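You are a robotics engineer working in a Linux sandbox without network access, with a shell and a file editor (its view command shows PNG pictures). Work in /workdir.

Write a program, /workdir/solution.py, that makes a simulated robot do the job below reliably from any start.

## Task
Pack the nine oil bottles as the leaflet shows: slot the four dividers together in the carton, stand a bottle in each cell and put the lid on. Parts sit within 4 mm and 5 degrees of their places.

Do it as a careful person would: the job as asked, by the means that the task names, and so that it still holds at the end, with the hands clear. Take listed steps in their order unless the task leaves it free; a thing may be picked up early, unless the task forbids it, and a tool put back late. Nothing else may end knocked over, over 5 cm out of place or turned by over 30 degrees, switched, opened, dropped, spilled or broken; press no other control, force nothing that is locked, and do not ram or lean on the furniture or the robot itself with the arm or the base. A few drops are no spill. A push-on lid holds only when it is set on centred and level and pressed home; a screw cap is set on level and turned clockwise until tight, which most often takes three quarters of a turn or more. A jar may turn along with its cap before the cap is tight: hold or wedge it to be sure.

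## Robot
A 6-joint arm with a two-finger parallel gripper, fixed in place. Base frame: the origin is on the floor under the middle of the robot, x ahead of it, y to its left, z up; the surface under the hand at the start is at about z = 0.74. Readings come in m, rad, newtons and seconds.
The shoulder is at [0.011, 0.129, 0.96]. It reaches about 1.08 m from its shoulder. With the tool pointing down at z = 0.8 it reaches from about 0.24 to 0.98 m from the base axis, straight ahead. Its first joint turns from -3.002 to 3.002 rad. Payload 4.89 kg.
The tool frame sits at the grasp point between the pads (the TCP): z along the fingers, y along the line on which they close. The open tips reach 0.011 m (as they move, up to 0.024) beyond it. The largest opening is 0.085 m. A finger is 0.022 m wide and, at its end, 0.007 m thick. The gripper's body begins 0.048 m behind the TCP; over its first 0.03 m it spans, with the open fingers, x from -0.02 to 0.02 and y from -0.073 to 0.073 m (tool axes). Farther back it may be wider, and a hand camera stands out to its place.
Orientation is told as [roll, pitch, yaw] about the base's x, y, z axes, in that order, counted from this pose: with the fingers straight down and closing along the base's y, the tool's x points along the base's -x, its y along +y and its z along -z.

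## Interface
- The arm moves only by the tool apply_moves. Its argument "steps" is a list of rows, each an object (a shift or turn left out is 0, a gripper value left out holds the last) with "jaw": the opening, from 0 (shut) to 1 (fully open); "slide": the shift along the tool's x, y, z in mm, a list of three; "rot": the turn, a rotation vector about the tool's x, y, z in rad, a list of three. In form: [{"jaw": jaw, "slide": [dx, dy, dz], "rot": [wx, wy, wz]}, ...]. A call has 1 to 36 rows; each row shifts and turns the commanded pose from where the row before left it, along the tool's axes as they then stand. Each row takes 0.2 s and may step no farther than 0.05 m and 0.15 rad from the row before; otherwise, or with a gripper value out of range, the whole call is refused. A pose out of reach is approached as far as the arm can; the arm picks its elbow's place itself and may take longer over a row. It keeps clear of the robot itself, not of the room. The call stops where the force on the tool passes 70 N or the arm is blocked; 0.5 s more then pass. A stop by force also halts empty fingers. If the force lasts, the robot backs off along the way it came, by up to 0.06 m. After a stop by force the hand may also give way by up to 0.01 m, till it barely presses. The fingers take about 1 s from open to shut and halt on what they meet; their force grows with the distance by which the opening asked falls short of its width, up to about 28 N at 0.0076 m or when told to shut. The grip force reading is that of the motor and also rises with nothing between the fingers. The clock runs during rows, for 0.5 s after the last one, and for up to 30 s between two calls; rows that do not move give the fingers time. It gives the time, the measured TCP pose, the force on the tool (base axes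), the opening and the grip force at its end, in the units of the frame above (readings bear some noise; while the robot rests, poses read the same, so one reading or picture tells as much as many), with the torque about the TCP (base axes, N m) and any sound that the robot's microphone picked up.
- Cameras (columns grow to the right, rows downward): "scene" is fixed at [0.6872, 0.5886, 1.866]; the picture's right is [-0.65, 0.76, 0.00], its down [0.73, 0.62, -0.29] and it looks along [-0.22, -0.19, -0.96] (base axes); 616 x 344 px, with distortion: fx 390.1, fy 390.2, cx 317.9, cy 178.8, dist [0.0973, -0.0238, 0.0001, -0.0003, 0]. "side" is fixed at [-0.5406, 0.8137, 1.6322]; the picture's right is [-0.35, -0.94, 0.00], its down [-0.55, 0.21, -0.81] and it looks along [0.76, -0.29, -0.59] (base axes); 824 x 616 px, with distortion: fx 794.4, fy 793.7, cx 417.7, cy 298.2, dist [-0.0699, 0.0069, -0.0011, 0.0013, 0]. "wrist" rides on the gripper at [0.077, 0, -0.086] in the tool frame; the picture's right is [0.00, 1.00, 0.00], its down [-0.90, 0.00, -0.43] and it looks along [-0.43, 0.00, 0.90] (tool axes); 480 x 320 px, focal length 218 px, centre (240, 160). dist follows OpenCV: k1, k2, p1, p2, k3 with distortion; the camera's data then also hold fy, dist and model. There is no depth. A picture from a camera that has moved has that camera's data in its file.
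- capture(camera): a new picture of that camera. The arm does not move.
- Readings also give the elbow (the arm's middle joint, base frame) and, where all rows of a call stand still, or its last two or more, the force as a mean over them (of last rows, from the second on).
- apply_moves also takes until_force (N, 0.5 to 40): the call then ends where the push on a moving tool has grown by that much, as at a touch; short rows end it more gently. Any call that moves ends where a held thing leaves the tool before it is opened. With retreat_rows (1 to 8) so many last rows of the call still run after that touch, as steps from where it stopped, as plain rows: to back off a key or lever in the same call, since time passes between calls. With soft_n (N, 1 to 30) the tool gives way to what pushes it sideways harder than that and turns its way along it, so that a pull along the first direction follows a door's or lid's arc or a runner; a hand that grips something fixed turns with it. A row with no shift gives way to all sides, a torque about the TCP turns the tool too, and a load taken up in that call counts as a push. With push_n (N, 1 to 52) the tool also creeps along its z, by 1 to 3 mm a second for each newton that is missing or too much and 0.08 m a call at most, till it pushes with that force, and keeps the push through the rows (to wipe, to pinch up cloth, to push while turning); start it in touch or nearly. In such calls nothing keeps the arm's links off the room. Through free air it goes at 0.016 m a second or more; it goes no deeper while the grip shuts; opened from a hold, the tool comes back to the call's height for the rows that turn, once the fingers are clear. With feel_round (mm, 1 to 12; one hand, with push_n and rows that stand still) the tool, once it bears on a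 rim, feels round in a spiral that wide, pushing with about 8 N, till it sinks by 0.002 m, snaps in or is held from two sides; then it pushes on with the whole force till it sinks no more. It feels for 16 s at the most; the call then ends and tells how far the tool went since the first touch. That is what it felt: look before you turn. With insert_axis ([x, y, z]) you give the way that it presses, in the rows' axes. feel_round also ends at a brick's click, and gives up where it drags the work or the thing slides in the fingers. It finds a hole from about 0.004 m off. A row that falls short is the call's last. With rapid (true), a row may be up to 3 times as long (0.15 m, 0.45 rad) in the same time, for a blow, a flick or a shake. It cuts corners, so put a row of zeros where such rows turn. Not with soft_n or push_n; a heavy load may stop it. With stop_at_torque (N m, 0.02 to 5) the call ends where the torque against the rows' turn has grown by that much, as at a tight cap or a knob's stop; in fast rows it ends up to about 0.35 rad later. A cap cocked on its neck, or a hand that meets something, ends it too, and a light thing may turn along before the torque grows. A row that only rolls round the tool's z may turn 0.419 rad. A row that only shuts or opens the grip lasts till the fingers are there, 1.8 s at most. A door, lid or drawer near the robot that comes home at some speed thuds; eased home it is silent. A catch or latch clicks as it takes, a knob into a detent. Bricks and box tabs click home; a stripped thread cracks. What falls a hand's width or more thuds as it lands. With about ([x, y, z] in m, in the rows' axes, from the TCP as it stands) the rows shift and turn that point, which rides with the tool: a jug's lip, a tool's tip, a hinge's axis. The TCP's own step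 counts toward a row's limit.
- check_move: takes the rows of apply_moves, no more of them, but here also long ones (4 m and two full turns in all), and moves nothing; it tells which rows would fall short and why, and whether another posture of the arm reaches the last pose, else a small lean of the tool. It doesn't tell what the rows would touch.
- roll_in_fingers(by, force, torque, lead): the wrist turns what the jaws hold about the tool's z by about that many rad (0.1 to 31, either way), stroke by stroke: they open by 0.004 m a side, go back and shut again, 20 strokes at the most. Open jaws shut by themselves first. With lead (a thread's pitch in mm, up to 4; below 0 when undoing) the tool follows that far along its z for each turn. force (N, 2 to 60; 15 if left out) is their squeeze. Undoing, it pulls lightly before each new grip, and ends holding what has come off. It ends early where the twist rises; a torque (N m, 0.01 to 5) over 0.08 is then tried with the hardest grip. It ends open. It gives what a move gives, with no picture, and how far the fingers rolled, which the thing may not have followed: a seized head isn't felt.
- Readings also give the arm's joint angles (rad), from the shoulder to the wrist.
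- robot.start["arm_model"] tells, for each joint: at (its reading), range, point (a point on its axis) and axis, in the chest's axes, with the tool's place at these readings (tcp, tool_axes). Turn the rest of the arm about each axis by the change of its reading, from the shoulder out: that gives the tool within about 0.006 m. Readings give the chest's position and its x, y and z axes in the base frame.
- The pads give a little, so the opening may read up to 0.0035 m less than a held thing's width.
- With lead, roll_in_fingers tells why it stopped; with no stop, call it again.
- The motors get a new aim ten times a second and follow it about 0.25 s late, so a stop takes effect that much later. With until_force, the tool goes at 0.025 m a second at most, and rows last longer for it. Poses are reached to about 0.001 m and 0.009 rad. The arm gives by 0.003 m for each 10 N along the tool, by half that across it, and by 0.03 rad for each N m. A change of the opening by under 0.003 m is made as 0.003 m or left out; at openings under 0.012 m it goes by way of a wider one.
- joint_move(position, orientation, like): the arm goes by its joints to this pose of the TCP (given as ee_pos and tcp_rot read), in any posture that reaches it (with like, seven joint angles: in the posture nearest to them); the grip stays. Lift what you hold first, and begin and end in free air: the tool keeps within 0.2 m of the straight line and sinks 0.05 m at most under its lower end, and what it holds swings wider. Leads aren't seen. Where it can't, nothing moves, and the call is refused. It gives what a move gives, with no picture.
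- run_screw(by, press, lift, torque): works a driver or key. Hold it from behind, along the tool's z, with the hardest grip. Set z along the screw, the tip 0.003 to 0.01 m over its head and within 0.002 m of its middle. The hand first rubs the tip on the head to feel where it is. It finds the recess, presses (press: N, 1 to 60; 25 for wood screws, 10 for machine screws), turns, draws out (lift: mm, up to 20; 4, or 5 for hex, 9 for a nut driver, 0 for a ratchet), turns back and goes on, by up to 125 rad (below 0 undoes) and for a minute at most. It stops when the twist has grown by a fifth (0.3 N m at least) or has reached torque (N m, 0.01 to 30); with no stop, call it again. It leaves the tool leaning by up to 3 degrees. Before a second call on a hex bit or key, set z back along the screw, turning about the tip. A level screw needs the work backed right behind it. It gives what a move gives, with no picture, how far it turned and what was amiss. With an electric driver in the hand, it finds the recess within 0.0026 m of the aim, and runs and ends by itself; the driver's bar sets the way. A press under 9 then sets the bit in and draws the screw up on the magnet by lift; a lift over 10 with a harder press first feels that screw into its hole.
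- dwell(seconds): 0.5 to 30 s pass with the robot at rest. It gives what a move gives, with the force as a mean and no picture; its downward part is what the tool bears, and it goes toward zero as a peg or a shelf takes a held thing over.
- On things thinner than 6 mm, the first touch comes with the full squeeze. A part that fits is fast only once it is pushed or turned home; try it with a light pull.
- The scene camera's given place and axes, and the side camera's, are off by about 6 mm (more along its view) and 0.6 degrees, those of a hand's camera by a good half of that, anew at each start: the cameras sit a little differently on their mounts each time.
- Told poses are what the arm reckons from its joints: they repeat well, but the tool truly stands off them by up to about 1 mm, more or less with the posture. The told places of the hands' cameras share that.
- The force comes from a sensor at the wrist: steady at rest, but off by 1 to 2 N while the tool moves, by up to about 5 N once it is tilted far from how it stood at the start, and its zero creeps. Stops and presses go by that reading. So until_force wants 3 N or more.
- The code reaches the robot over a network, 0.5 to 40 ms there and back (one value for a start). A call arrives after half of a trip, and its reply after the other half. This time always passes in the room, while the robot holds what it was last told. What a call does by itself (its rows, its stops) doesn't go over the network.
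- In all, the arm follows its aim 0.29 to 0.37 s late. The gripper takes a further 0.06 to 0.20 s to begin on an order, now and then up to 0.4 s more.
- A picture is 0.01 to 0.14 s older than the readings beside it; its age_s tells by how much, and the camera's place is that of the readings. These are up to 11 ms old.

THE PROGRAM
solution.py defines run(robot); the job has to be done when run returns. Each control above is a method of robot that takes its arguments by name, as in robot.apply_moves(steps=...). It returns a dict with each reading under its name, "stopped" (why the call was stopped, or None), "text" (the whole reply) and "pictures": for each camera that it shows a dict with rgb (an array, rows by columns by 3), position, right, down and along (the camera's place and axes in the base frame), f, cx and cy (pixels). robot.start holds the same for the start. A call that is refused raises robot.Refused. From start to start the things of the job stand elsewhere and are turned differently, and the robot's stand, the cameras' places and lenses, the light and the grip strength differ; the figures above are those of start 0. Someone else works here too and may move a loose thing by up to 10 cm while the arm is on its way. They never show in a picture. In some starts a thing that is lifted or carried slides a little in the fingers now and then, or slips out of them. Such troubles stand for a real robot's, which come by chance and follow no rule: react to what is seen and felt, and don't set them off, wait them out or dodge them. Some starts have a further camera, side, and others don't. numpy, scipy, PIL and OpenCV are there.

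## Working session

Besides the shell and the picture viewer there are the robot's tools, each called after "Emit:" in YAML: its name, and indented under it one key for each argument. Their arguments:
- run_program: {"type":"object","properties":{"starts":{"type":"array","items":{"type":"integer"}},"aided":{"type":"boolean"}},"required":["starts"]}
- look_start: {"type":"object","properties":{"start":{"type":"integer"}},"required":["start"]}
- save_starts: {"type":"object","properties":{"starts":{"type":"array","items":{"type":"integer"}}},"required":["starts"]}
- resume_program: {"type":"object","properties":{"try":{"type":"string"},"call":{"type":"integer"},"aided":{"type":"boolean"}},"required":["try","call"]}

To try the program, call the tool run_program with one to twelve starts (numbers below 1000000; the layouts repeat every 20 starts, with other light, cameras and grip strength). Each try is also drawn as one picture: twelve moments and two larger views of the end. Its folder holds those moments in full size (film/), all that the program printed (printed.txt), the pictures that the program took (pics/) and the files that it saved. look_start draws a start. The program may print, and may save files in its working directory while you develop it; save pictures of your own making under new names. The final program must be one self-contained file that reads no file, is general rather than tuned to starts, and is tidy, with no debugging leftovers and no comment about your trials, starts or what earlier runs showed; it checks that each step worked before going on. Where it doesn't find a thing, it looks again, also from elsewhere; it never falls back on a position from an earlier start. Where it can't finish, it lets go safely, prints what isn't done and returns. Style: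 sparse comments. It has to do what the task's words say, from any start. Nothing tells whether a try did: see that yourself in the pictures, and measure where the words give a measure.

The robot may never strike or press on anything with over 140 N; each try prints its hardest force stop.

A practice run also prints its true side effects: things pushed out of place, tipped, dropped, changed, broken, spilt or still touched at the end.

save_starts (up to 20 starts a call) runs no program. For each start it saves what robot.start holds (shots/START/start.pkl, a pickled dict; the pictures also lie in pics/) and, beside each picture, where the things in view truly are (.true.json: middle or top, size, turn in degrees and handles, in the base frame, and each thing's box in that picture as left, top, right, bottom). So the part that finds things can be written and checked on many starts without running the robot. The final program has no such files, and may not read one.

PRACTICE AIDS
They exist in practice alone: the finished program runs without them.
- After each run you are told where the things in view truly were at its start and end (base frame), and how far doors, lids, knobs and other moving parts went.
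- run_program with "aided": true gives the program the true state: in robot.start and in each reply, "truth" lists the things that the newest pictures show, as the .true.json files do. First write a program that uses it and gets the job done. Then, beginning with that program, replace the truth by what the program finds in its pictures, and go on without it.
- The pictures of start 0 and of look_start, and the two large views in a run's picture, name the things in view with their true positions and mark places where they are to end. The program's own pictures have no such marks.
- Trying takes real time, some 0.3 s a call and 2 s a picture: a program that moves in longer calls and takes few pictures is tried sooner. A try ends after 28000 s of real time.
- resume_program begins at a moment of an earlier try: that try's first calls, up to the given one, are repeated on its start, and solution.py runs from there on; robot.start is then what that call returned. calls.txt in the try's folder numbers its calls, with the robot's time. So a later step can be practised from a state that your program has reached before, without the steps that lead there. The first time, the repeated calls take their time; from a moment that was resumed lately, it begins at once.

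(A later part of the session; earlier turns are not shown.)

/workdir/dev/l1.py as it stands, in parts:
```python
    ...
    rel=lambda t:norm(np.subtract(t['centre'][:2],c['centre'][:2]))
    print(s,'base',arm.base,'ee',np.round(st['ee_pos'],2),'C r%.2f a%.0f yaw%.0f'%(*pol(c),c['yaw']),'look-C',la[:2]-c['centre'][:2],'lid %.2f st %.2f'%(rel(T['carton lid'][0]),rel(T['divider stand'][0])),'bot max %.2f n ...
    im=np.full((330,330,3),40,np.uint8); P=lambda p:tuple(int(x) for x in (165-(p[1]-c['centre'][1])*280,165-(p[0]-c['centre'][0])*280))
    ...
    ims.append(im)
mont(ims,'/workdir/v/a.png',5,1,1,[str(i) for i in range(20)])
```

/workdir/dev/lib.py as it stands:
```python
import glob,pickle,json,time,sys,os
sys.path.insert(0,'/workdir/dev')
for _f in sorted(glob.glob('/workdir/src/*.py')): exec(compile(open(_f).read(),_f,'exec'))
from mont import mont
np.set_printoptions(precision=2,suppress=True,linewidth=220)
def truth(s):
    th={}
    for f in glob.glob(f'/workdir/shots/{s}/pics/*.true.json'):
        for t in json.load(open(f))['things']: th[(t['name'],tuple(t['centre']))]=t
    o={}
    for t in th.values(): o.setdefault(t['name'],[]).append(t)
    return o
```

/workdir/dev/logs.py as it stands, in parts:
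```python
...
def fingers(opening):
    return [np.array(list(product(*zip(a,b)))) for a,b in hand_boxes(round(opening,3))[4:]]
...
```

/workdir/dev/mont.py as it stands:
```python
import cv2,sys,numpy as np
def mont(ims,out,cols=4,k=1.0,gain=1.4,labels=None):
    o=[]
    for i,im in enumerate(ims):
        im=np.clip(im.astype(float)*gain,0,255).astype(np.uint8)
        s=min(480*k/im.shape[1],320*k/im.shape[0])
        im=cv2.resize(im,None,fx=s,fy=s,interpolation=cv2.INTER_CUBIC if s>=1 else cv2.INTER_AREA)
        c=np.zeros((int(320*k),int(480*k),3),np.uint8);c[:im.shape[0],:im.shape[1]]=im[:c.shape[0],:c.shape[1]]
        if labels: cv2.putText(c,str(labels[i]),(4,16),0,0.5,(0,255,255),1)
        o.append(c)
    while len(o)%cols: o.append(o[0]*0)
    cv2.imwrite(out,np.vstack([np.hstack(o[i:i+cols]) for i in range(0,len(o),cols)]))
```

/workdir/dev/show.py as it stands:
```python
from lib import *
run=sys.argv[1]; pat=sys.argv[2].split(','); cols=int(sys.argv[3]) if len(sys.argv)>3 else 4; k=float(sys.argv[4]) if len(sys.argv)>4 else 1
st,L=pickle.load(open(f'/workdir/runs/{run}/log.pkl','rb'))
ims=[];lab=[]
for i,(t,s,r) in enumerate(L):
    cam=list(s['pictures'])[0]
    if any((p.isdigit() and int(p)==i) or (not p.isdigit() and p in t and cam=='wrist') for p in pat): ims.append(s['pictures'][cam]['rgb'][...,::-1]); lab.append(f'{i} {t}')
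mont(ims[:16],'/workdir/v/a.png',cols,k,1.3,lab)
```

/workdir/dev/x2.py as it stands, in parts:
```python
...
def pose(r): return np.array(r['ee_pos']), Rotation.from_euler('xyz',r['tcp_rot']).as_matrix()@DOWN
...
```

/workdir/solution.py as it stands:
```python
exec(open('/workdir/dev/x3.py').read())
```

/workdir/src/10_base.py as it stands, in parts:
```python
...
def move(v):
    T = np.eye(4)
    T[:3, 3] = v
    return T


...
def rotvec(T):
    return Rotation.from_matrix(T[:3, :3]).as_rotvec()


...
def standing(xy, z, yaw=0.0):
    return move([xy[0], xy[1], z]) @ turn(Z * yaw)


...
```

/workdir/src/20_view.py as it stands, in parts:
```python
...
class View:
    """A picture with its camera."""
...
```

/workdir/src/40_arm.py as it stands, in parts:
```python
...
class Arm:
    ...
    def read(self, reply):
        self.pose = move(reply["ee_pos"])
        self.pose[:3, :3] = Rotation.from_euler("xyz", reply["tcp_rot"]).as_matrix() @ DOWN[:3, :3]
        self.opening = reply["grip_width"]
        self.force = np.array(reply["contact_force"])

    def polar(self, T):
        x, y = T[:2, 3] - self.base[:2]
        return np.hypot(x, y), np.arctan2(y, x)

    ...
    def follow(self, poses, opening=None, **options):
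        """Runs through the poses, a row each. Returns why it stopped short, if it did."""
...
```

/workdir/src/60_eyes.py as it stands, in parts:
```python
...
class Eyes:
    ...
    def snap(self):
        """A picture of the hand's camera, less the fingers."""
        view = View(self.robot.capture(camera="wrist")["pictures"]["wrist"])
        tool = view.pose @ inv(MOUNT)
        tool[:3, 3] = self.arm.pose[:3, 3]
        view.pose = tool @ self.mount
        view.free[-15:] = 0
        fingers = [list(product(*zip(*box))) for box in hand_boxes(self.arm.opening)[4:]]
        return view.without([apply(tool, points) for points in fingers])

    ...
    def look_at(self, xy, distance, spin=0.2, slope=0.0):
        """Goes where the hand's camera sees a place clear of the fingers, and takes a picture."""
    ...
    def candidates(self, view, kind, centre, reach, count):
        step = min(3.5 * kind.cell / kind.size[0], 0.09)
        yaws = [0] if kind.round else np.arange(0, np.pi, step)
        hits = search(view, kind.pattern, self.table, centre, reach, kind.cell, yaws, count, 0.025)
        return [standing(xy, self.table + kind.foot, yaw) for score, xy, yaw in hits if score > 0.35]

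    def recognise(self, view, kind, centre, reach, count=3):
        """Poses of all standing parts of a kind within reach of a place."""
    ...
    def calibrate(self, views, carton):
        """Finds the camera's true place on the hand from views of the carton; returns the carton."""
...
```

View /workdir/v/a.png

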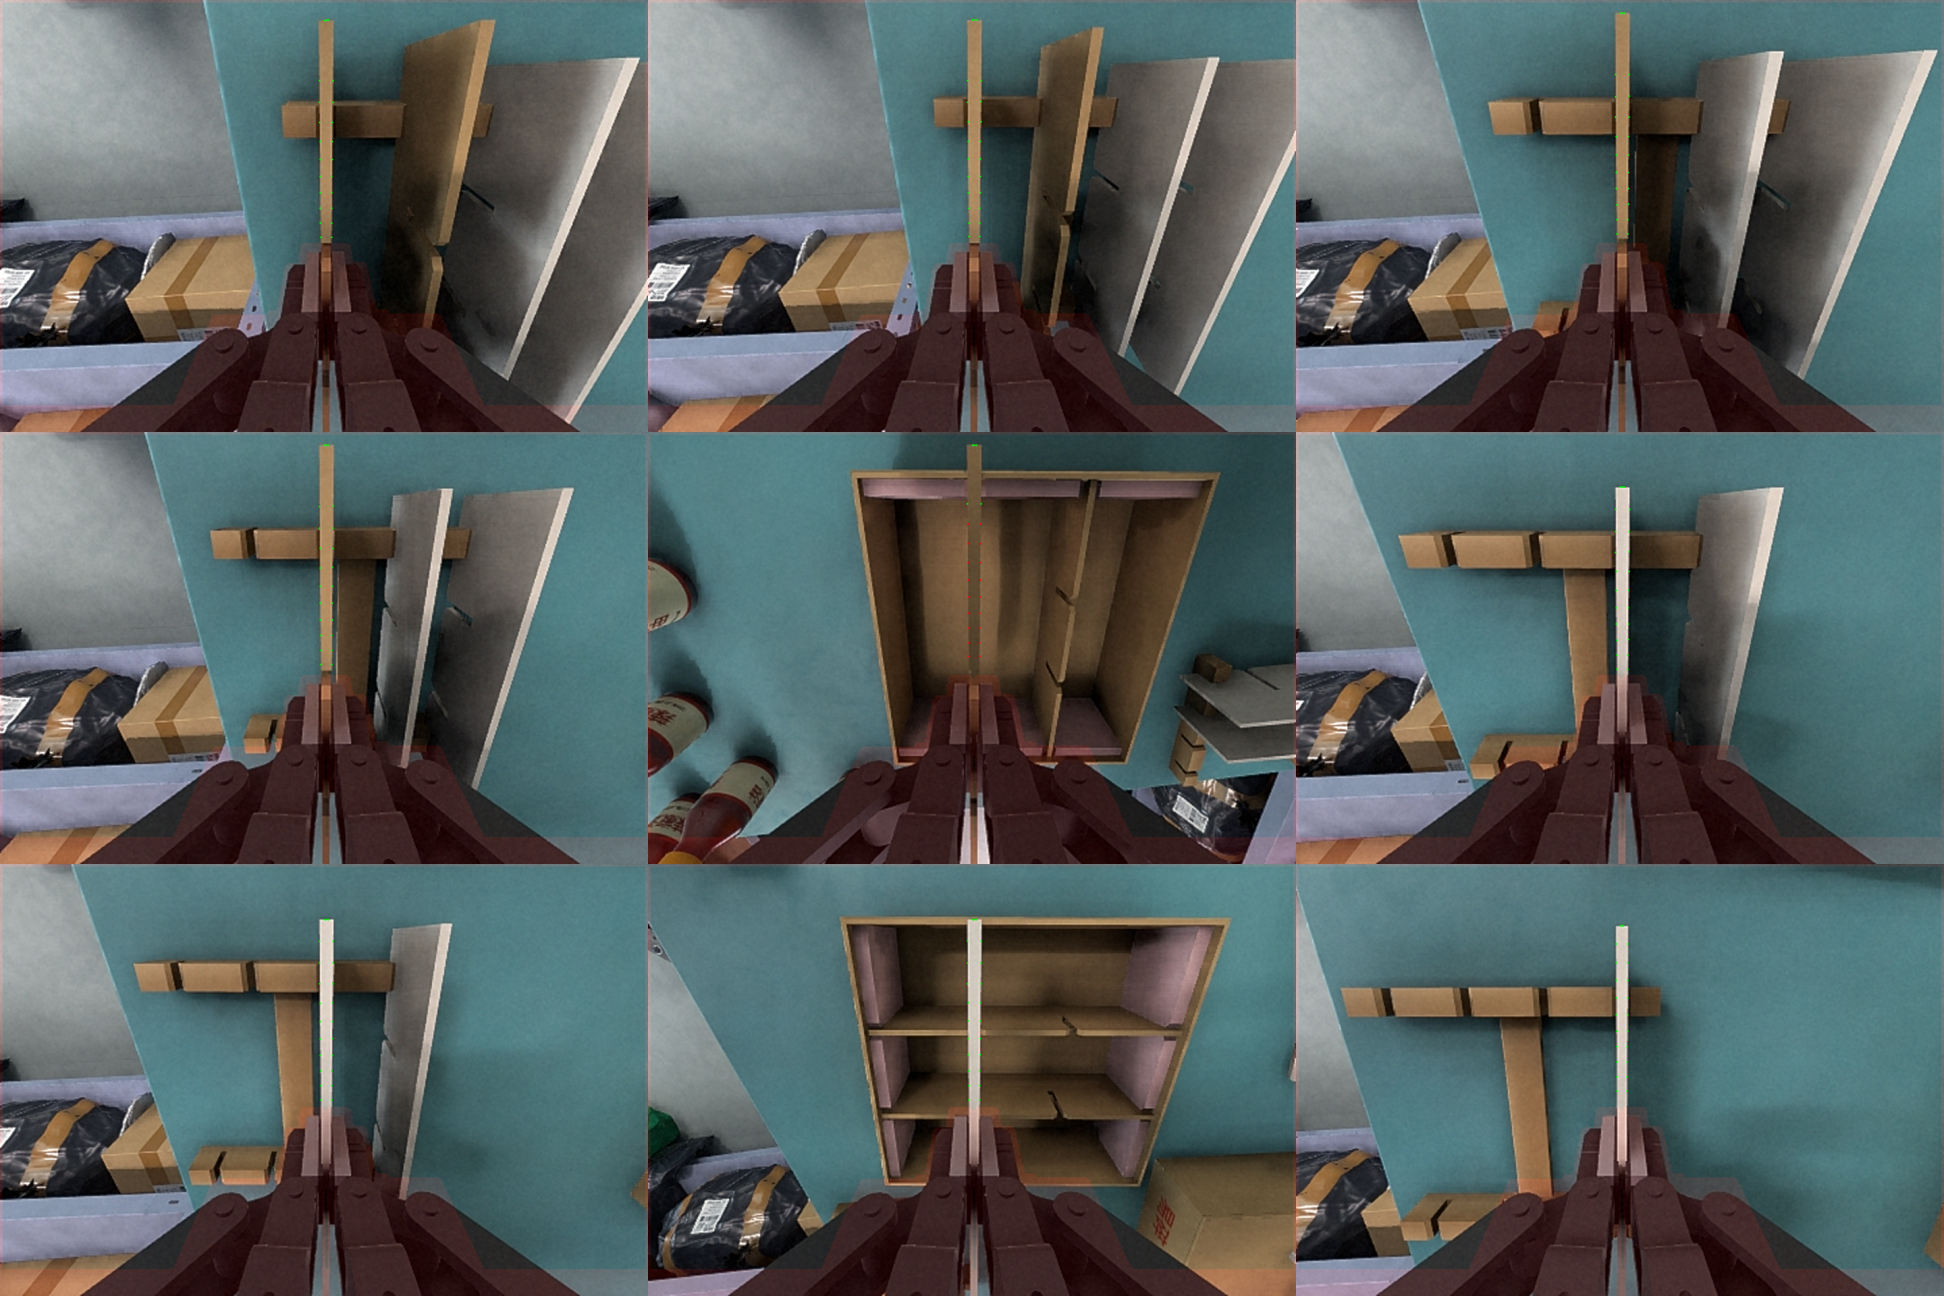

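```bash
cd /workdir/dev && sed -i "s/rel(T\['divider stand'\]\[0\])/rel(T.get('divider stand',[c])[0])/; s/rel(T\['carton lid'\]\[0\])/rel(T.get('carton lid',[c])[0])/" l1.py && sed -i "s#mont(ims,'/workdir/v/a.png',5,1,1,\[str(i) for i in range(20)\])#cv2.imwrite('/workdir/v/a.png',np.vstack([np.hstack(ims[i:i+5]) for i in range(0,20,5)]))#" l1.py && python l1.py
```

```text
0 base [0.06 0.   0.96] ee [0.55 0.33 1.1 ] C r0.68 a42 yaw-47 look-C [-0.14 -0.08] lid 0.29 st 0.32 bot max 0.42 n9 True
1 base [0.06 0.   0.96] ee [0.22 0.47 1.1 ] C r0.77 a31 yaw-133 look-C [-0.15 -0.07] lid 0.26 st 0.00 bot max 0.55 n9 True
2 base [0.06 0.   0.96] ee [0.21 0.52 1.08] C r0.81 a32 yaw-44 look-C [-0.03 -0.01] lid 0.27 st 0.00 bot max 0.44 n9 True
3 base [0.06 0.   0.96] ee [0.34 0.3  1.03] C r0.90 a38 yaw136 look-C [-0.26 -0.04] lid 0.28 st 0.28 bot max 0.53 n9 True
4 base [ 0.06 -0.    0.96] ee [0.46 0.35 1.08] C r0.78 a25 yaw-44 look-C [ 0.02 -0.05] lid 0.32 st 0.00 bot max 0.40 n9 True
5 base [0.06 0.   0.96] ee [0.36 0.32 1.  ] C r0.63 a33 yaw-108 look-C [-0.03  0.01] lid 0.38 st 0.00 bot max 0.45 n9 True
6 base [0.06 0.   0.96] ee [ 0.57 -0.18  1.08] C r0.73 a24 yaw-145 look-C [-0.05 -0.1 ] lid 0.32 st 0.00 bot max 0.44 n9 True
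7 base [0.06 0.   0.96] ee [0.46 0.37 1.1 ] C r0.68 a30 yaw141 look-C [-0.07 -0.02] lid 0.29 st 0.00 bot max 0.41 n9 True
8 base [0.06 0.   0.96] ee [0.35 0.43 1.1 ] C r0.72 a28 yaw-42 look-C [-0.05 -0.06] lid 0.36 st 0.00 bot max 0.48 n9 True
9 base [0.06 0.   0.96] ee [0.51 0.34 1.05] C r0.72 a34 yaw-75 look-C [-0.02 -0.08] lid 0.36 st 0.28 bot max 0.44 n9 True
10 base [0.06 0.   0.96] ee [0.52 0.21 1.1 ] C r0.71 a35 yaw69 look-C [-0.12  0.02] lid 0.30 st 0.30 bot max 0.50 n9 True
11 base [0.06 0.   0.96] ee [0.55 0.12 1.04] C r0.78 a44 yaw-140 look-C [-0.09 -0.16] lid 0.34 st 0.44 bot max 0.41 n9 True
12 base [0.06 0.   0.96] ee [0.36 0.31 1.06] C r0.89 a42 yaw-132 look-C [-0.07 -0.06] lid 0.27 st 0.00 bot max 0.49 n9 True
13 base [0.06 0.   0.96] ee [0.35 0.29 1.09] C r0.78 a38 yaw-53 look-C [-0.19 -0.11] lid 0.33 st 0.00 bot max 0.47 n9 True
14 base [0.06 0.   0.96] ee [0.53 0.29 1.08] C r0.81 a38 yaw147 look-C [-0.08 -0.1 ] lid 0.27 st 0.31 bot max 0.36 n9 True
15 base [0.06 0.   0.96] ee [0.55 0.21 1.09] C r0.71 a37 yaw-44 look-C [-0.05 -0.01] lid 0.43 st 0.33 bot max 0.37 n9 True
16 base [0.06 0.   0.96] ee [0.23 0.47 1.02] C r0.67 a36 yaw-49 look-C [-0.18 -0.02] lid 0.33 st 0.00 bot max 0.51 n9 True
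17 base [0.06 0.   0.96] ee [0.55 0.09 1.07] C r0.77 a36 yaw-125 look-C [-0.12 -0.09] lid 0.29 st 0.37 bot max 0.40 n9 True
18 base [0.06 0.   0.96] ee [0.56 0.05 1.11] C r0.85 a39 yaw-45 look-C [-0.1  -0.22] lid 0.41 st 0.00 bot max 0.38 n9 True
19 base [0.06 0.   0.96] ee [0.21 0.59 1.06] C r0.90 a34 yaw-70 look-C [-0.09 -0.12] lid 0.27 st 0.00 bot max 0.46 n9 True
```

View /workdir/v/a.png

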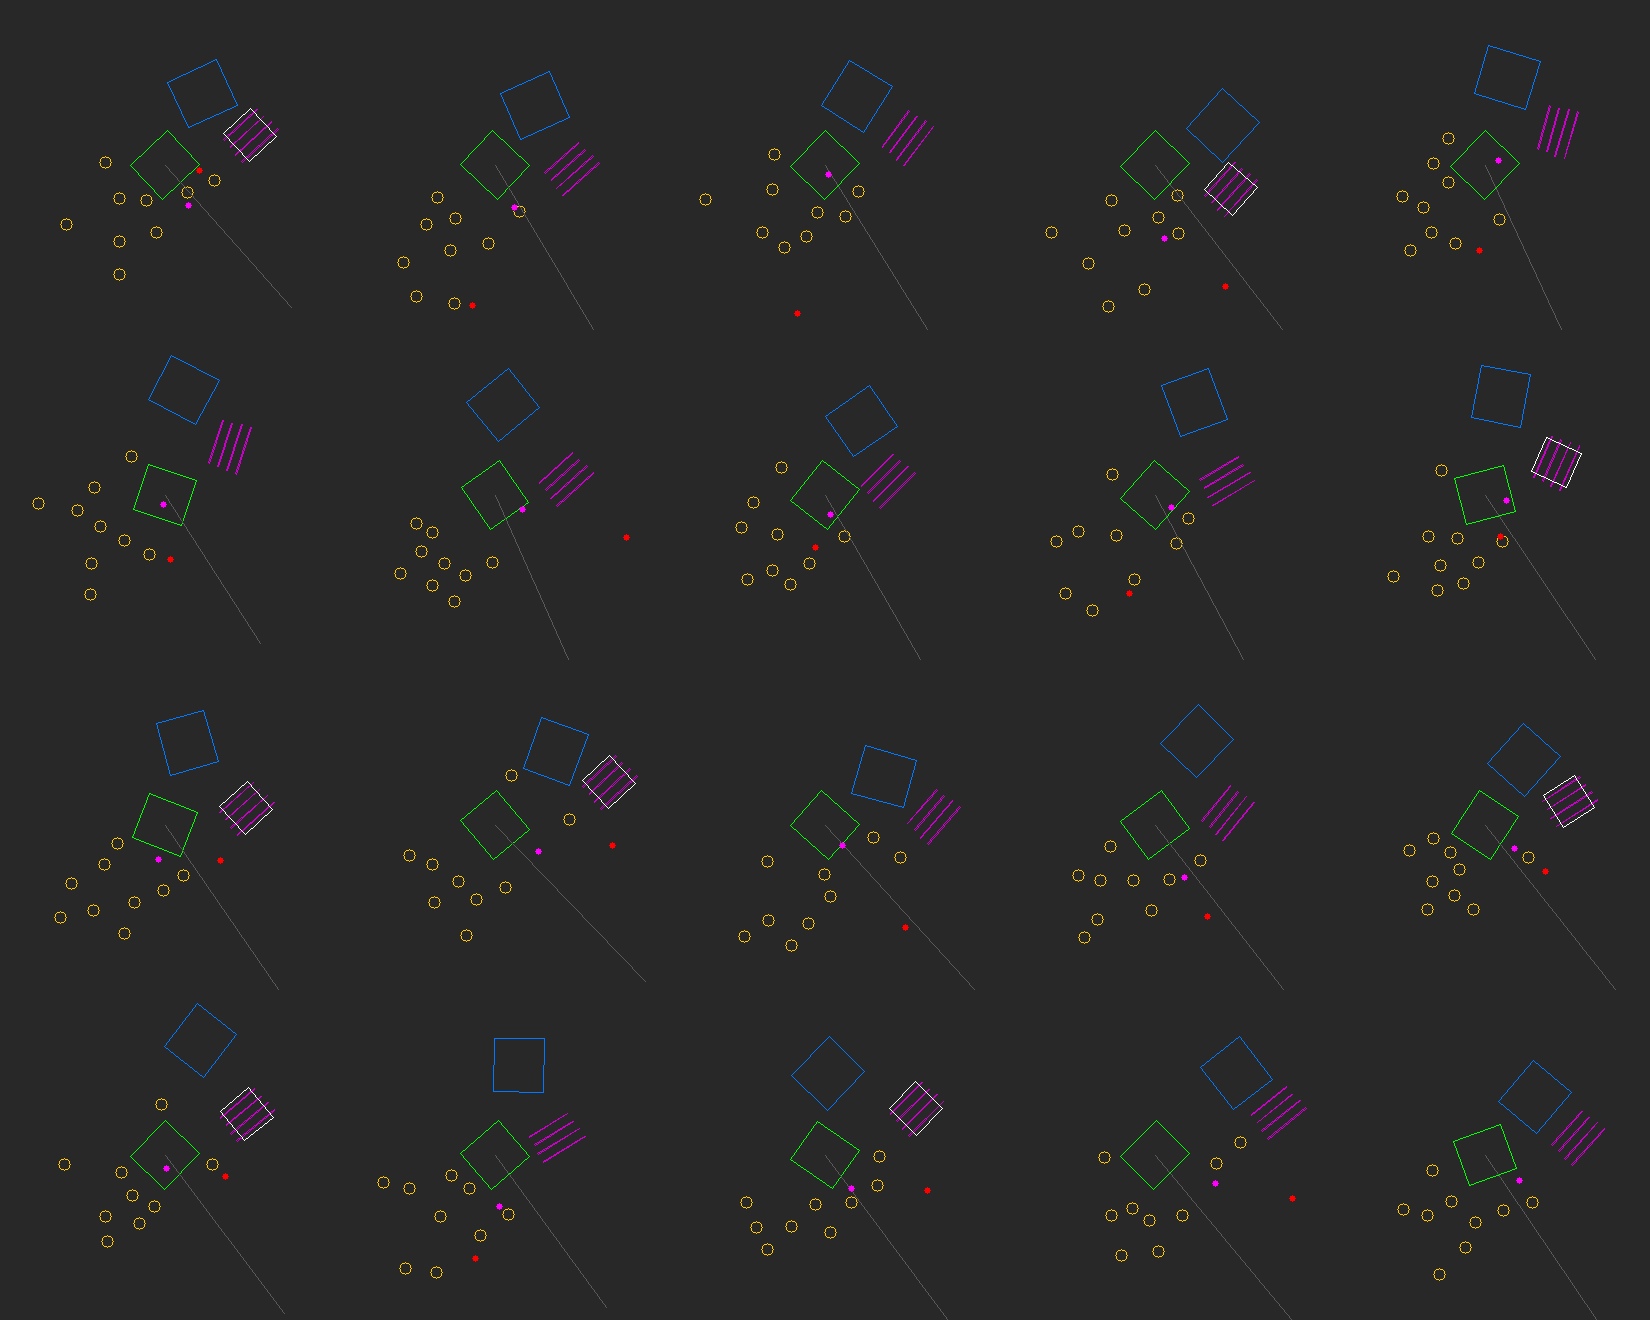

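```bash
cd /workdir && cat > dev/x4.py <<'E'
exec(open('/workdir/dev/lib.py').read())
LOG=[]
_print=print
def print(*a,**k):
    _print(*a,**k,file=open('out.txt','a'))
class Spy:
    def __init__(s,robot): s.r=robot; s.start=robot.start; s.last=robot.start; s.tag=''; s.Refused=robot.Refused
    def apply_moves(s,**k):
        s.last=s.r.apply_moves(**k)
        if s.last['stopped']: print('STOP',s.tag,s.last['stopped'])
        s.last={k:v for k,v in s.last.items() if k!='pictures'}
        return s.last
    def capture(s,camera):
        r=s.r.capture(camera=camera); LOG.append((s.tag,r,s.last)); return r
def run(robot):
    robot=Spy(robot); arm=Arm(robot); eyes=Eyes(robot,arm)
    scene=View(robot.start['pictures']['scene'])
    mid=scene.pose[:2,3]+scene.pose[:2,2]*(TABLE-scene.pose[2,3])/scene.pose[2,2]
    hints=[T[:2,3] for T in eyes.candidates(scene,CARTON_KIND,mid,.35,1)]+[mid]
    tc=[t for t in robot.start['truth'] if t['name']=='bottle carton'][0]
    print('hint',np.array(hints)-tc['centre'][:2])
    r,a=arm.polar(standing(hints[0],0))
    arm.go(move(np.r_[arm.base[:2]+.55*np.array([np.cos(a),np.sin(a)])-arm.aim[:2,3],1.08-arm.aim[2,3]])@arm.aim,.04)
    robot.tag='first'; v=eyes.look_at(hints[0],.42)
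    P=eyes.recognise(v,CARTON_KIND,hints[0],.3,2); print('carton',[(T[:2,3]-tc['centre'][:2])*1000 for T in P])
    C=standing(tc['centre'],.74,np.radians(tc['yaw'])); views=[v]
    for d,spin,slope in ((.24,-1.3,0),(.3,.2,.35),(.24,1.7,0),(.21,.2,0)):
        robot.tag='cal'; views.append(eyes.look_at(C[:2,3],d,spin,slope))
    C2=eyes.calibrate(views,P[0] if P else C); print('cal',None if C2 is None else (C2[:3,3]-C[:3,3])*1000,(inv(MOUNT)@eyes.mount)[:3,3]*1000,rotvec(inv(MOUNT)@eyes.mount)*1000)
    a=arm.polar(C)[1]
    for r,da in ((.65,-.3),(.92,-.3),(.9,.3),(.7,.65),(.6,.2)):
        robot.tag='sweep'; eyes.look_at(arm.base[:2]+r*np.array([np.cos(a+da),np.sin(a+da)]),.4)
    robot.tag='scene'; robot.capture('scene')
    pickle.dump((robot.start,LOG),open('log.pkl','wb')); pickle.dump(eyes.mount,open('mount.pkl','wb'))
E
python - <<'E'
import re
p='/workdir/src/60_eyes.py'; s=open(p).read()
s=s.replace('''        """A picture of the hand's camera, less the fingers."""
''','''        """A picture of the hand's camera, less the fingers."""
        self.arm.follow([self.arm.aim])
''')
open(p,'w').write(s)
E
echo "exec(open('/workdir/dev/x4.py').read())" > solution.py
```

```text
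(no output)
```

Emit:
run_program:
  starts: [21,23,24,26,31,32,35,38]
  aided: true

```text
start 21: the program ran to its end; ended at 73 s after 34 calls; force stops 0; side effects: none; picture: runs/011_start21/film.png
truly, at the start (base frame, m): bottle carton middle [0.723, 0.395, 0.776], turned -133.0 degrees; long divider middle [0.672, 0.088, 0.778], turned -48.0 degrees; cross divider middle [0.722, 0.133, 0.778], turned -48.0 degrees; long divider middle [0.697, 0.11, 0.778], turned -48.0 degrees; cross divider middle [0.747, 0.156, 0.778], turned -48.0 degrees; oil bottle middle [0.441, 0.419, 0.794], turned -148.0 degrees; oil bottle middle [0.418, 0.554, 0.794], turned 79.0 degrees; oil bottle middle [0.608, 0.6, 0.794], turned 133.0 degrees; oil bottle middle [0.255, 0.677, 0.794], turned -169.0 degrees; oil bottle middle [0.556, 0.309, 0.794], turned 134.0 degrees; oil bottle middle [0.511, 0.641, 0.794], turned -30.0 degrees; oil bottle middle [0.531, 0.536, 0.794], turned -41.0 degrees; oil bottle middle [0.23, 0.541, 0.794], turned 39.0 degrees; oil bottle middle [0.374, 0.722, 0.794], turned -131.0 degrees; carton lid middle [0.935, 0.253, 0.789], turned -66.0 degrees
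truly, at the end (base frame, m): bottle carton middle [0.723, 0.395, 0.776], turned -133.0 degrees; long divider middle [0.672, 0.088, 0.778], turned -48.0 degrees; cross divider middle [0.722, 0.133, 0.778], turned -48.0 degrees; long divider middle [0.697, 0.11, 0.778], turned -48.0 degrees; cross divider middle [0.747, 0.156, 0.778], turned -48.0 degrees; oil bottle middle [0.441, 0.419, 0.794], turned -148.0 degrees; oil bottle middle [0.418, 0.554, 0.794], turned 79.0 degrees; oil bottle middle [0.608, 0.6, 0.794], turned 133.0 degrees; oil bottle middle [0.255, 0.677, 0.794], turned -169.0 degrees; oil bottle middle [0.556, 0.309, 0.794], turned 134.0 degrees; oil bottle middle [0.511, 0.641, 0.794], turned -30.0 degrees; oil bottle middle [0.531, 0.536, 0.794], turned -41.0 degrees; oil bottle middle [0.23, 0.541, 0.794], turned 39.0 degrees; oil bottle middle [0.374, 0.722, 0.794], turned -131.0 degrees; carton lid middle [0.935, 0.253, 0.789], turned -66.0 degrees

start 23: the program ran to its end; ended at 72 s after 34 calls; force stops 0; side effects: none; picture: runs/011_start23/film.png
truly, at the start (base frame, m): bottle carton middle [0.776, 0.552, 0.776], turned 136.0 degrees; long divider middle [0.657, 0.245, 0.778], turned -42.0 degrees; cross divider middle [0.702, 0.295, 0.778], turned -42.0 degrees; long divider middle [0.679, 0.27, 0.778], turned -42.0 degrees; cross divider middle [0.725, 0.32, 0.778], turned -42.0 degrees; oil bottle middle [0.543, 0.661, 0.794], turned 18.0 degrees; oil bottle middle [0.27, 0.719, 0.794], turned -14.0 degrees; oil bottle middle [0.531, 0.467, 0.794], turned 37.0 degrees; oil bottle middle [0.667, 0.47, 0.794], turned 130.0 degrees; oil bottle middle [0.589, 0.541, 0.794], turned -81.0 degrees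; oil bottle middle [0.331, 0.588, 0.794], turned 123.0 degrees; oil bottle middle [0.648, 0.706, 0.794], turned -141.0 degrees; oil bottle middle [0.536, 0.921, 0.794], turned 31.0 degrees; oil bottle middle [0.425, 0.788, 0.794], turned -6.0 degrees; carton lid middle [0.917, 0.31, 0.789], turned 137.0 degrees; divider stand middle [0.691, 0.282, 0.752], turned -42.0 degrees
truly, at the end (base frame, m): bottle carton middle [0.776, 0.552, 0.776], turned 136.0 degrees; long divider middle [0.657, 0.245, 0.778], turned -42.0 degrees; cross divider middle [0.702, 0.295, 0.778], turned -42.0 degrees; long divider middle [0.679, 0.27, 0.778], turned -42.0 degrees; cross divider middle [0.725, 0.32, 0.778], turned -42.0 degrees; oil bottle middle [0.543, 0.661, 0.794], turned 18.0 degrees; oil bottle middle [0.27, 0.719, 0.794], turned -14.0 degrees; oil bottle middle [0.531, 0.467, 0.794], turned 37.0 degrees; oil bottle middle [0.667, 0.47, 0.794], turned 130.0 degrees; oil bottle middle [0.589, 0.541, 0.794], turned -81.0 degrees; oil bottle middle [0.331, 0.588, 0.794], turned 123.0 degrees; oil bottle middle [0.648, 0.706, 0.794], turned -141.0 degrees; oil bottle middle [0.536, 0.921, 0.794], turned 31.0 degrees; oil bottle middle [0.425, 0.788, 0.794], turned -6.0 degrees; carton lid middle [0.917, 0.31, 0.789], turned 137.0 degrees

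start 24: the program ran to its end; ended at 72 s after 34 calls; force stops 0; side effects: none; picture: runs/011_start24/film.png
truly, at the start (base frame, m): bottle carton middle [0.765, 0.328, 0.776], turned -44.0 degrees; long divider middle [0.871, 0.02, 0.778], turned -16.0 degrees; cross divider middle [0.89, 0.085, 0.778], turned -16.0 degrees; long divider middle [0.88, 0.053, 0.778], turned -16.0 degrees; cross divider middle [0.899, 0.118, 0.778], turned -16.0 degrees; oil bottle middle [0.484, 0.432, 0.794], turned -3.0 degrees; oil bottle middle [0.653, 0.622, 0.794], turned -146.0 degrees; oil bottle middle [0.523, 0.52, 0.794], turned -119.0 degrees; oil bottle middle [0.861, 0.458, 0.794], turned 153.0 degrees; oil bottle middle [0.704, 0.46, 0.794], turned -139.0 degrees; oil bottle middle [0.571, 0.278, 0.794], turned -26.0 degrees; oil bottle middle [0.613, 0.547, 0.794], turned -92.0 degrees; oil bottle middle [0.769, 0.512, 0.794], turned 135.0 degrees; oil bottle middle [0.459, 0.593, 0.794], turned 140.0 degrees; carton lid middle [1.077, 0.249, 0.789], turned 73.0 degrees
truly, at the end (base frame, m): bottle carton middle [0.765, 0.328, 0.776], turned -44.0 degrees; long divider middle [0.871, 0.02, 0.778], turned -16.0 degrees; cross divider middle [0.89, 0.085, 0.778], turned -16.0 degrees; long divider middle [0.88, 0.053, 0.778], turned -16.0 degrees; cross divider middle [0.899, 0.118, 0.778], turned -16.0 degrees; oil bottle middle [0.484, 0.432, 0.794], turned -3.0 degrees; oil bottle middle [0.653, 0.622, 0.794], turned -146.0 degrees; oil bottle middle [0.523, 0.52, 0.794], turned -119.0 degrees; oil bottle middle [0.861, 0.458, 0.794], turned 153.0 degrees; oil bottle middle [0.704, 0.46, 0.794], turned -139.0 degrees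; oil bottle middle [0.571, 0.278, 0.794], turned -26.0 degrees; oil bottle middle [0.613, 0.547, 0.794], turned -92.0 degrees; oil bottle middle [0.769, 0.512, 0.794], turned 135.0 degrees; oil bottle middle [0.459, 0.593, 0.794], turned 140.0 degrees; carton lid middle [1.077, 0.249, 0.789], turned 73.0 degrees

start 26: the program ran to its end; ended at 74 s after 34 calls; force stops 0; side effects: none; picture: runs/011_start26/film.png
truly, at the start (base frame, m): bottle carton middle [0.725, 0.295, 0.776], turned -145.0 degrees; long divider middle [0.745, 0.008, 0.778], turned -48.0 degrees; cross divider middle [0.796, 0.054, 0.778], turned -48.0 degrees; long divider middle [0.771, 0.031, 0.778], turned -48.0 degrees; cross divider middle [0.821, 0.076, 0.778], turned -48.0 degrees; oil bottle middle [0.445, 0.631, 0.794], turned 50.0 degrees; oil bottle middle [0.484, 0.303, 0.794], turned -148.0 degrees; oil bottle middle [0.437, 0.401, 0.794], turned 105.0 degrees; oil bottle middle [0.344, 0.438, 0.794], turned -159.0 degrees; oil bottle middle [0.479, 0.477, 0.794], turned -144.0 degrees; oil bottle middle [0.401, 0.517, 0.794], turned -117.0 degrees; oil bottle middle [0.591, 0.518, 0.794], turned 44.0 degrees; oil bottle middle [0.622, 0.577, 0.794], turned 135.0 degrees; oil bottle middle [0.523, 0.559, 0.794], turned 99.0 degrees; carton lid middle [1.048, 0.264, 0.789], turned -51.0 degrees
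truly, at the end (base frame, m): bottle carton middle [0.725, 0.295, 0.776], turned -145.0 degrees; long divider middle [0.745, 0.008, 0.778], turned -48.0 degrees; cross divider middle [0.796, 0.054, 0.778], turned -48.0 degrees; long divider middle [0.771, 0.031, 0.778], turned -48.0 degrees; cross divider middle [0.821, 0.076, 0.778], turned -48.0 degrees; oil bottle middle [0.445, 0.631, 0.794], turned 50.0 degrees; oil bottle middle [0.484, 0.303, 0.794], turned -148.0 degrees; oil bottle middle [0.437, 0.401, 0.794], turned 105.0 degrees; oil bottle middle [0.344, 0.438, 0.794], turned -159.0 degrees; oil bottle middle [0.479, 0.477, 0.794], turned -144.0 degrees; oil bottle middle [0.401, 0.517, 0.794], turned -117.0 degrees; oil bottle middle [0.591, 0.518, 0.794], turned 44.0 degrees; oil bottle middle [0.622, 0.577, 0.794], turned 135.0 degrees; oil bottle middle [0.523, 0.559, 0.794], turned 99.0 degrees; carton lid middle [1.048, 0.264, 0.789], turned -51.0 degrees

start 31: the program ran to its end; ended at 71 s after 34 calls; force stops 0; side effects: none; picture: runs/011_start31/film.png
truly, at the start (base frame, m): bottle carton middle [0.619, 0.539, 0.776], turned -140.0 degrees; long divider middle [0.735, 0.096, 0.778], turned -47.0 degrees; cross divider middle [0.785, 0.143, 0.778], turned -47.0 degrees; long divider middle [0.76, 0.12, 0.778], turned -47.0 degrees; cross divider middle [0.81, 0.166, 0.778], turned -47.0 degrees; oil bottle middle [0.638, 0.273, 0.794], turned -161.0 degrees; oil bottle middle [0.417, 0.67, 0.794], turned 53.0 degrees; oil bottle middle [0.344, 0.756, 0.794], turned 121.0 degrees; oil bottle middle [0.796, 0.481, 0.794], turned -145.0 degrees; oil bottle middle [0.353, 0.605, 0.794], turned 62.0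 degrees; oil bottle middle [0.478, 0.761, 0.794], turned 171.0 degrees; oil bottle middle [0.395, 0.502, 0.794], turned -31.0 degrees; oil bottle middle [0.51, 0.845, 0.794], turned 120.0 degrees; oil bottle middle [0.225, 0.64, 0.794], turned -170.0 degrees; carton lid middle [0.882, 0.322, 0.789], turned -20.0 degrees
truly, at the end (base frame, m): bottle carton middle [0.619, 0.539, 0.776], turned -140.0 degrees; long divider middle [0.735, 0.096, 0.778], turned -47.0 degrees; cross divider middle [0.785, 0.143, 0.778], turned -47.0 degrees; long divider middle [0.76, 0.12, 0.778], turned -47.0 degrees; cross divider middle [0.81, 0.166, 0.778], turned -47.0 degrees; oil bottle middle [0.638, 0.273, 0.794], turned -161.0 degrees; oil bottle middle [0.417, 0.67, 0.794], turned 53.0 degrees; oil bottle middle [0.344, 0.756, 0.794], turned 121.0 degrees; oil bottle middle [0.796, 0.481, 0.794], turned -145.0 degrees; oil bottle middle [0.353, 0.605, 0.794], turned 62.0 degrees; oil bottle middle [0.478, 0.761, 0.794], turned 171.0 degrees; oil bottle middle [0.395, 0.502, 0.794], turned -31.0 degrees; oil bottle middle [0.51, 0.845, 0.794], turned 120.0 degrees; oil bottle middle [0.225, 0.64, 0.794], turned -170.0 degrees; carton lid middle [0.882, 0.322, 0.789], turned -20.0 degrees

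start 32: the program ran to its end; ended at 74 s after 34 calls; force stops 0; side effects: none; picture: runs/011_start32/film.png
truly, at the start (base frame, m): bottle carton middle [0.724, 0.6, 0.776], turned -132.0 degrees; long divider middle [0.722, 0.176, 0.778], turned -41.0 degrees; cross divider middle [0.767, 0.227, 0.778], turned -41.0 degrees; long divider middle [0.744, 0.201, 0.778], turned -41.0 degrees; cross divider middle [0.789, 0.253, 0.778], turned -41.0 degrees; oil bottle middle [0.608, 0.329, 0.794], turned -82.0 degrees; oil bottle middle [0.547, 0.602, 0.794], turned -45.0 degrees; oil bottle middle [0.325, 0.888, 0.794], turned 180.0 degrees; oil bottle middle [0.374, 0.658, 0.794], turned -176.0 degrees; oil bottle middle [0.383, 0.802, 0.794], turned -161.0 degrees; oil bottle middle [0.468, 0.58, 0.794], turned 86.0 degrees; oil bottle middle [0.681, 0.426, 0.794], turned -108.0 degrees; oil bottle middle [0.292, 0.721, 0.794], turned -22.0 degrees; oil bottle middle [0.593, 0.804, 0.794], turned 7.0 degrees; carton lid middle [0.897, 0.389, 0.789], turned 74.0 degrees
truly, at the end (base frame, m): bottle carton middle [0.724, 0.6, 0.776], turned -132.0 degrees; long divider middle [0.722, 0.176, 0.778], turned -41.0 degrees; cross divider middle [0.767, 0.227, 0.778], turned -41.0 degrees; long divider middle [0.744, 0.201, 0.778], turned -41.0 degrees; cross divider middle [0.789, 0.253, 0.778], turned -41.0 degrees; oil bottle middle [0.608, 0.329, 0.794], turned -82.0 degrees; oil bottle middle [0.547, 0.602, 0.794], turned -45.0 degrees; oil bottle middle [0.325, 0.888, 0.794], turned 180.0 degrees; oil bottle middle [0.374, 0.658, 0.794], turned -176.0 degrees; oil bottle middle [0.383, 0.802, 0.794], turned -161.0 degrees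; oil bottle middle [0.468, 0.58, 0.794], turned 86.0 degrees; oil bottle middle [0.681, 0.426, 0.794], turned -108.0 degrees; oil bottle middle [0.292, 0.721, 0.794], turned -22.0 degrees; oil bottle middle [0.593, 0.804, 0.794], turned 7.0 degrees; carton lid middle [0.897, 0.389, 0.789], turned 74.0 degrees

start 35: the program ran to its end; ended at 74 s after 34 calls; force stops 0; side effects: none; picture: runs/011_start35/film.png
truly, at the start (base frame, m): bottle carton middle [0.626, 0.428, 0.776], turned -44.0 degrees; long divider middle [0.731, 0.104, 0.778], turned -50.0 degrees; cross divider middle [0.784, 0.147, 0.778], turned -50.0 degrees; long divider middle [0.758, 0.126, 0.778], turned -50.0 degrees; cross divider middle [0.81, 0.169, 0.778], turned -50.0 degrees; oil bottle middle [0.563, 0.585, 0.794], turned -100.0 degrees; oil bottle middle [0.381, 0.519, 0.794], turned 3.0 degrees; oil bottle middle [0.407, 0.642, 0.794], turned 37.0 degrees; oil bottle middle [0.317, 0.632, 0.794], turned -149.0 degrees; oil bottle middle [0.593, 0.787, 0.794], turned 152.0 degrees; oil bottle middle [0.483, 0.543, 0.794], turned 12.0 degrees; oil bottle middle [0.591, 0.258, 0.794], turned -178.0 degrees; oil bottle middle [0.442, 0.464, 0.794], turned 177.0 degrees; oil bottle middle [0.807, 0.441, 0.794], turned 161.0 degrees; carton lid middle [1.035, 0.302, 0.789], turned -38.0 degrees
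truly, at the end (base frame, m): bottle carton middle [0.626, 0.428, 0.776], turned -44.0 degrees; long divider middle [0.731, 0.104, 0.778], turned -50.0 degrees; cross divider middle [0.784, 0.147, 0.778], turned -50.0 degrees; long divider middle [0.758, 0.126, 0.778], turned -50.0 degrees; cross divider middle [0.81, 0.169, 0.778], turned -50.0 degrees; oil bottle middle [0.563, 0.585, 0.794], turned -100.0 degrees; oil bottle middle [0.381, 0.519, 0.794], turned 3.0 degrees; oil bottle middle [0.407, 0.642, 0.794], turned 37.0 degrees; oil bottle middle [0.317, 0.632, 0.794], turned -149.0 degrees; oil bottle middle [0.593, 0.787, 0.794], turned 152.0 degrees; oil bottle middle [0.483, 0.543, 0.794], turned 12.0 degrees; oil bottle middle [0.591, 0.258, 0.794], turned -178.0 degrees; oil bottle middle [0.442, 0.464, 0.794], turned 177.0 degrees; oil bottle middle [0.807, 0.441, 0.794], turned 161.0 degrees; carton lid middle [1.035, 0.302, 0.789], turned -38.0 degrees

start 38: the program ran to its end; ended at 72 s after 34 calls; force stops 0; side effects: none; picture: runs/011_start38/film.png
truly, at the start (base frame, m): bottle carton middle [0.713, 0.537, 0.776], turned -45.0 degrees; long divider middle [0.826, 0.066, 0.778], turned -51.0 degrees; cross divider middle [0.879, 0.109, 0.778], turned -51.0 degrees; long divider middle [0.853, 0.087, 0.778], turned -51.0 degrees; cross divider middle [0.906, 0.13, 0.778], turned -51.0 degrees; oil bottle middle [0.758, 0.233, 0.794], turned -102.0 degrees; oil bottle middle [0.498, 0.44, 0.794], turned -151.0 degrees; oil bottle middle [0.368, 0.525, 0.794], turned -177.0 degrees; oil bottle middle [0.521, 0.616, 0.794], turned 46.0 degrees; oil bottle middle [0.355, 0.657, 0.794], turned 136.0 degrees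; oil bottle middle [0.681, 0.317, 0.794], turned 55.0 degrees; oil bottle middle [0.478, 0.555, 0.794], turned -24.0 degrees; oil bottle middle [0.498, 0.693, 0.794], turned 114.0 degrees; oil bottle middle [0.703, 0.718, 0.794], turned 133.0 degrees; carton lid middle [1.005, 0.245, 0.789], turned 38.0 degrees
truly, at the end (base frame, m): bottle carton middle [0.713, 0.537, 0.776], turned -45.0 degrees; long divider middle [0.826, 0.066, 0.778], turned -51.0 degrees; cross divider middle [0.879, 0.109, 0.778], turned -51.0 degrees; long divider middle [0.853, 0.087, 0.778], turned -51.0 degrees; cross divider middle [0.906, 0.13, 0.778], turned -51.0 degrees; oil bottle middle [0.758, 0.233, 0.794], turned -102.0 degrees; oil bottle middle [0.498, 0.44, 0.794], turned -151.0 degrees; oil bottle middle [0.368, 0.525, 0.794], turned -177.0 degrees; oil bottle middle [0.521, 0.616, 0.794], turned 46.0 degrees; oil bottle middle [0.355, 0.657, 0.794], turned 136.0 degrees; oil bottle middle [0.681, 0.317, 0.794], turned 55.0 degrees; oil bottle middle [0.478, 0.555, 0.794], turned -24.0 degrees; oil bottle middle [0.498, 0.693, 0.794], turned 114.0 degrees; oil bottle middle [0.703, 0.718, 0.794], turned 133.0 degrees; carton lid middle [1.005, 0.245, 0.789], turned 38.0 degrees
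```

```bash
cd /workdir && for r in runs/011_*; do echo $r; cat $r/out.txt; done; cd dev; python show.py 011_start23 first,cal,sweep 4 1
```

```text
runs/011_start21
hint [[-0.01 -0.  ]
 [-0.16 -0.08]]
carton [array([-3.99,  0.23])]
cal [-0.64  0.   -1.74] [ 0.12  1.15 -6.08] [4.97 5.   1.36]
runs/011_start23
hint [[ 0.01  0.01]
 [-0.29 -0.05]]
carton [array([ 1.24, -2.27])]
cal [ 0.05 -0.32 -0.2 ] [ 0.28 -0.56 -4.13] [-1.59 -5.26 -3.04]
runs/011_start24
hint [[-0.01  0.  ]
 [-0.04 -0.01]]
carton [array([-1.93,  2.93])]
cal [-0.45 -0.15 -1.43] [ 1.02  0.43 -2.74] [-2.    5.26  1.91]
runs/011_start26
hint [[ 0.    0.  ]
 [-0.13  0.05]]
carton [array([-5.64,  0.15])]
cal [ 0.05  0.31 -0.82] [ 2.09 -4.01 -2.28] [0.75 1.96 2.91]
runs/011_start31
hint [[-0.   -0.  ]
 [ 0.03 -0.13]]
carton [array([0.15, 0.39])]
cal [-0.57 -0.58 -0.44] [-1.09  1.99 -0.39] [1.55 1.9  2.54]
runs/011_start32
hint [[ 0.01 -0.  ]
 [-0.15 -0.1 ]]
carton [array([-2.24, -1.03])]
cal [ 0.17  0.11 -1.05] [ 0.72  0.64 -2.72] [5.42 1.18 1.1 ]
runs/011_start35
hint [[ 0.01 -0.01]
 [-0.09 -0.02]]
carton [array([-2.03, -0.25])]
cal [ 0.38  0.38 -0.36] [ 0.72 -0.8   0.33] [3.19 0.87 2.43]
runs/011_start38
hint [[-0.01  0.  ]
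 [-0.15 -0.18]]
carton [array([-0.68,  5.62])]
cal [-0.26  0.21 -1.19] [0.59 3.42 2.37] [-0.36  7.07  1.44]
```

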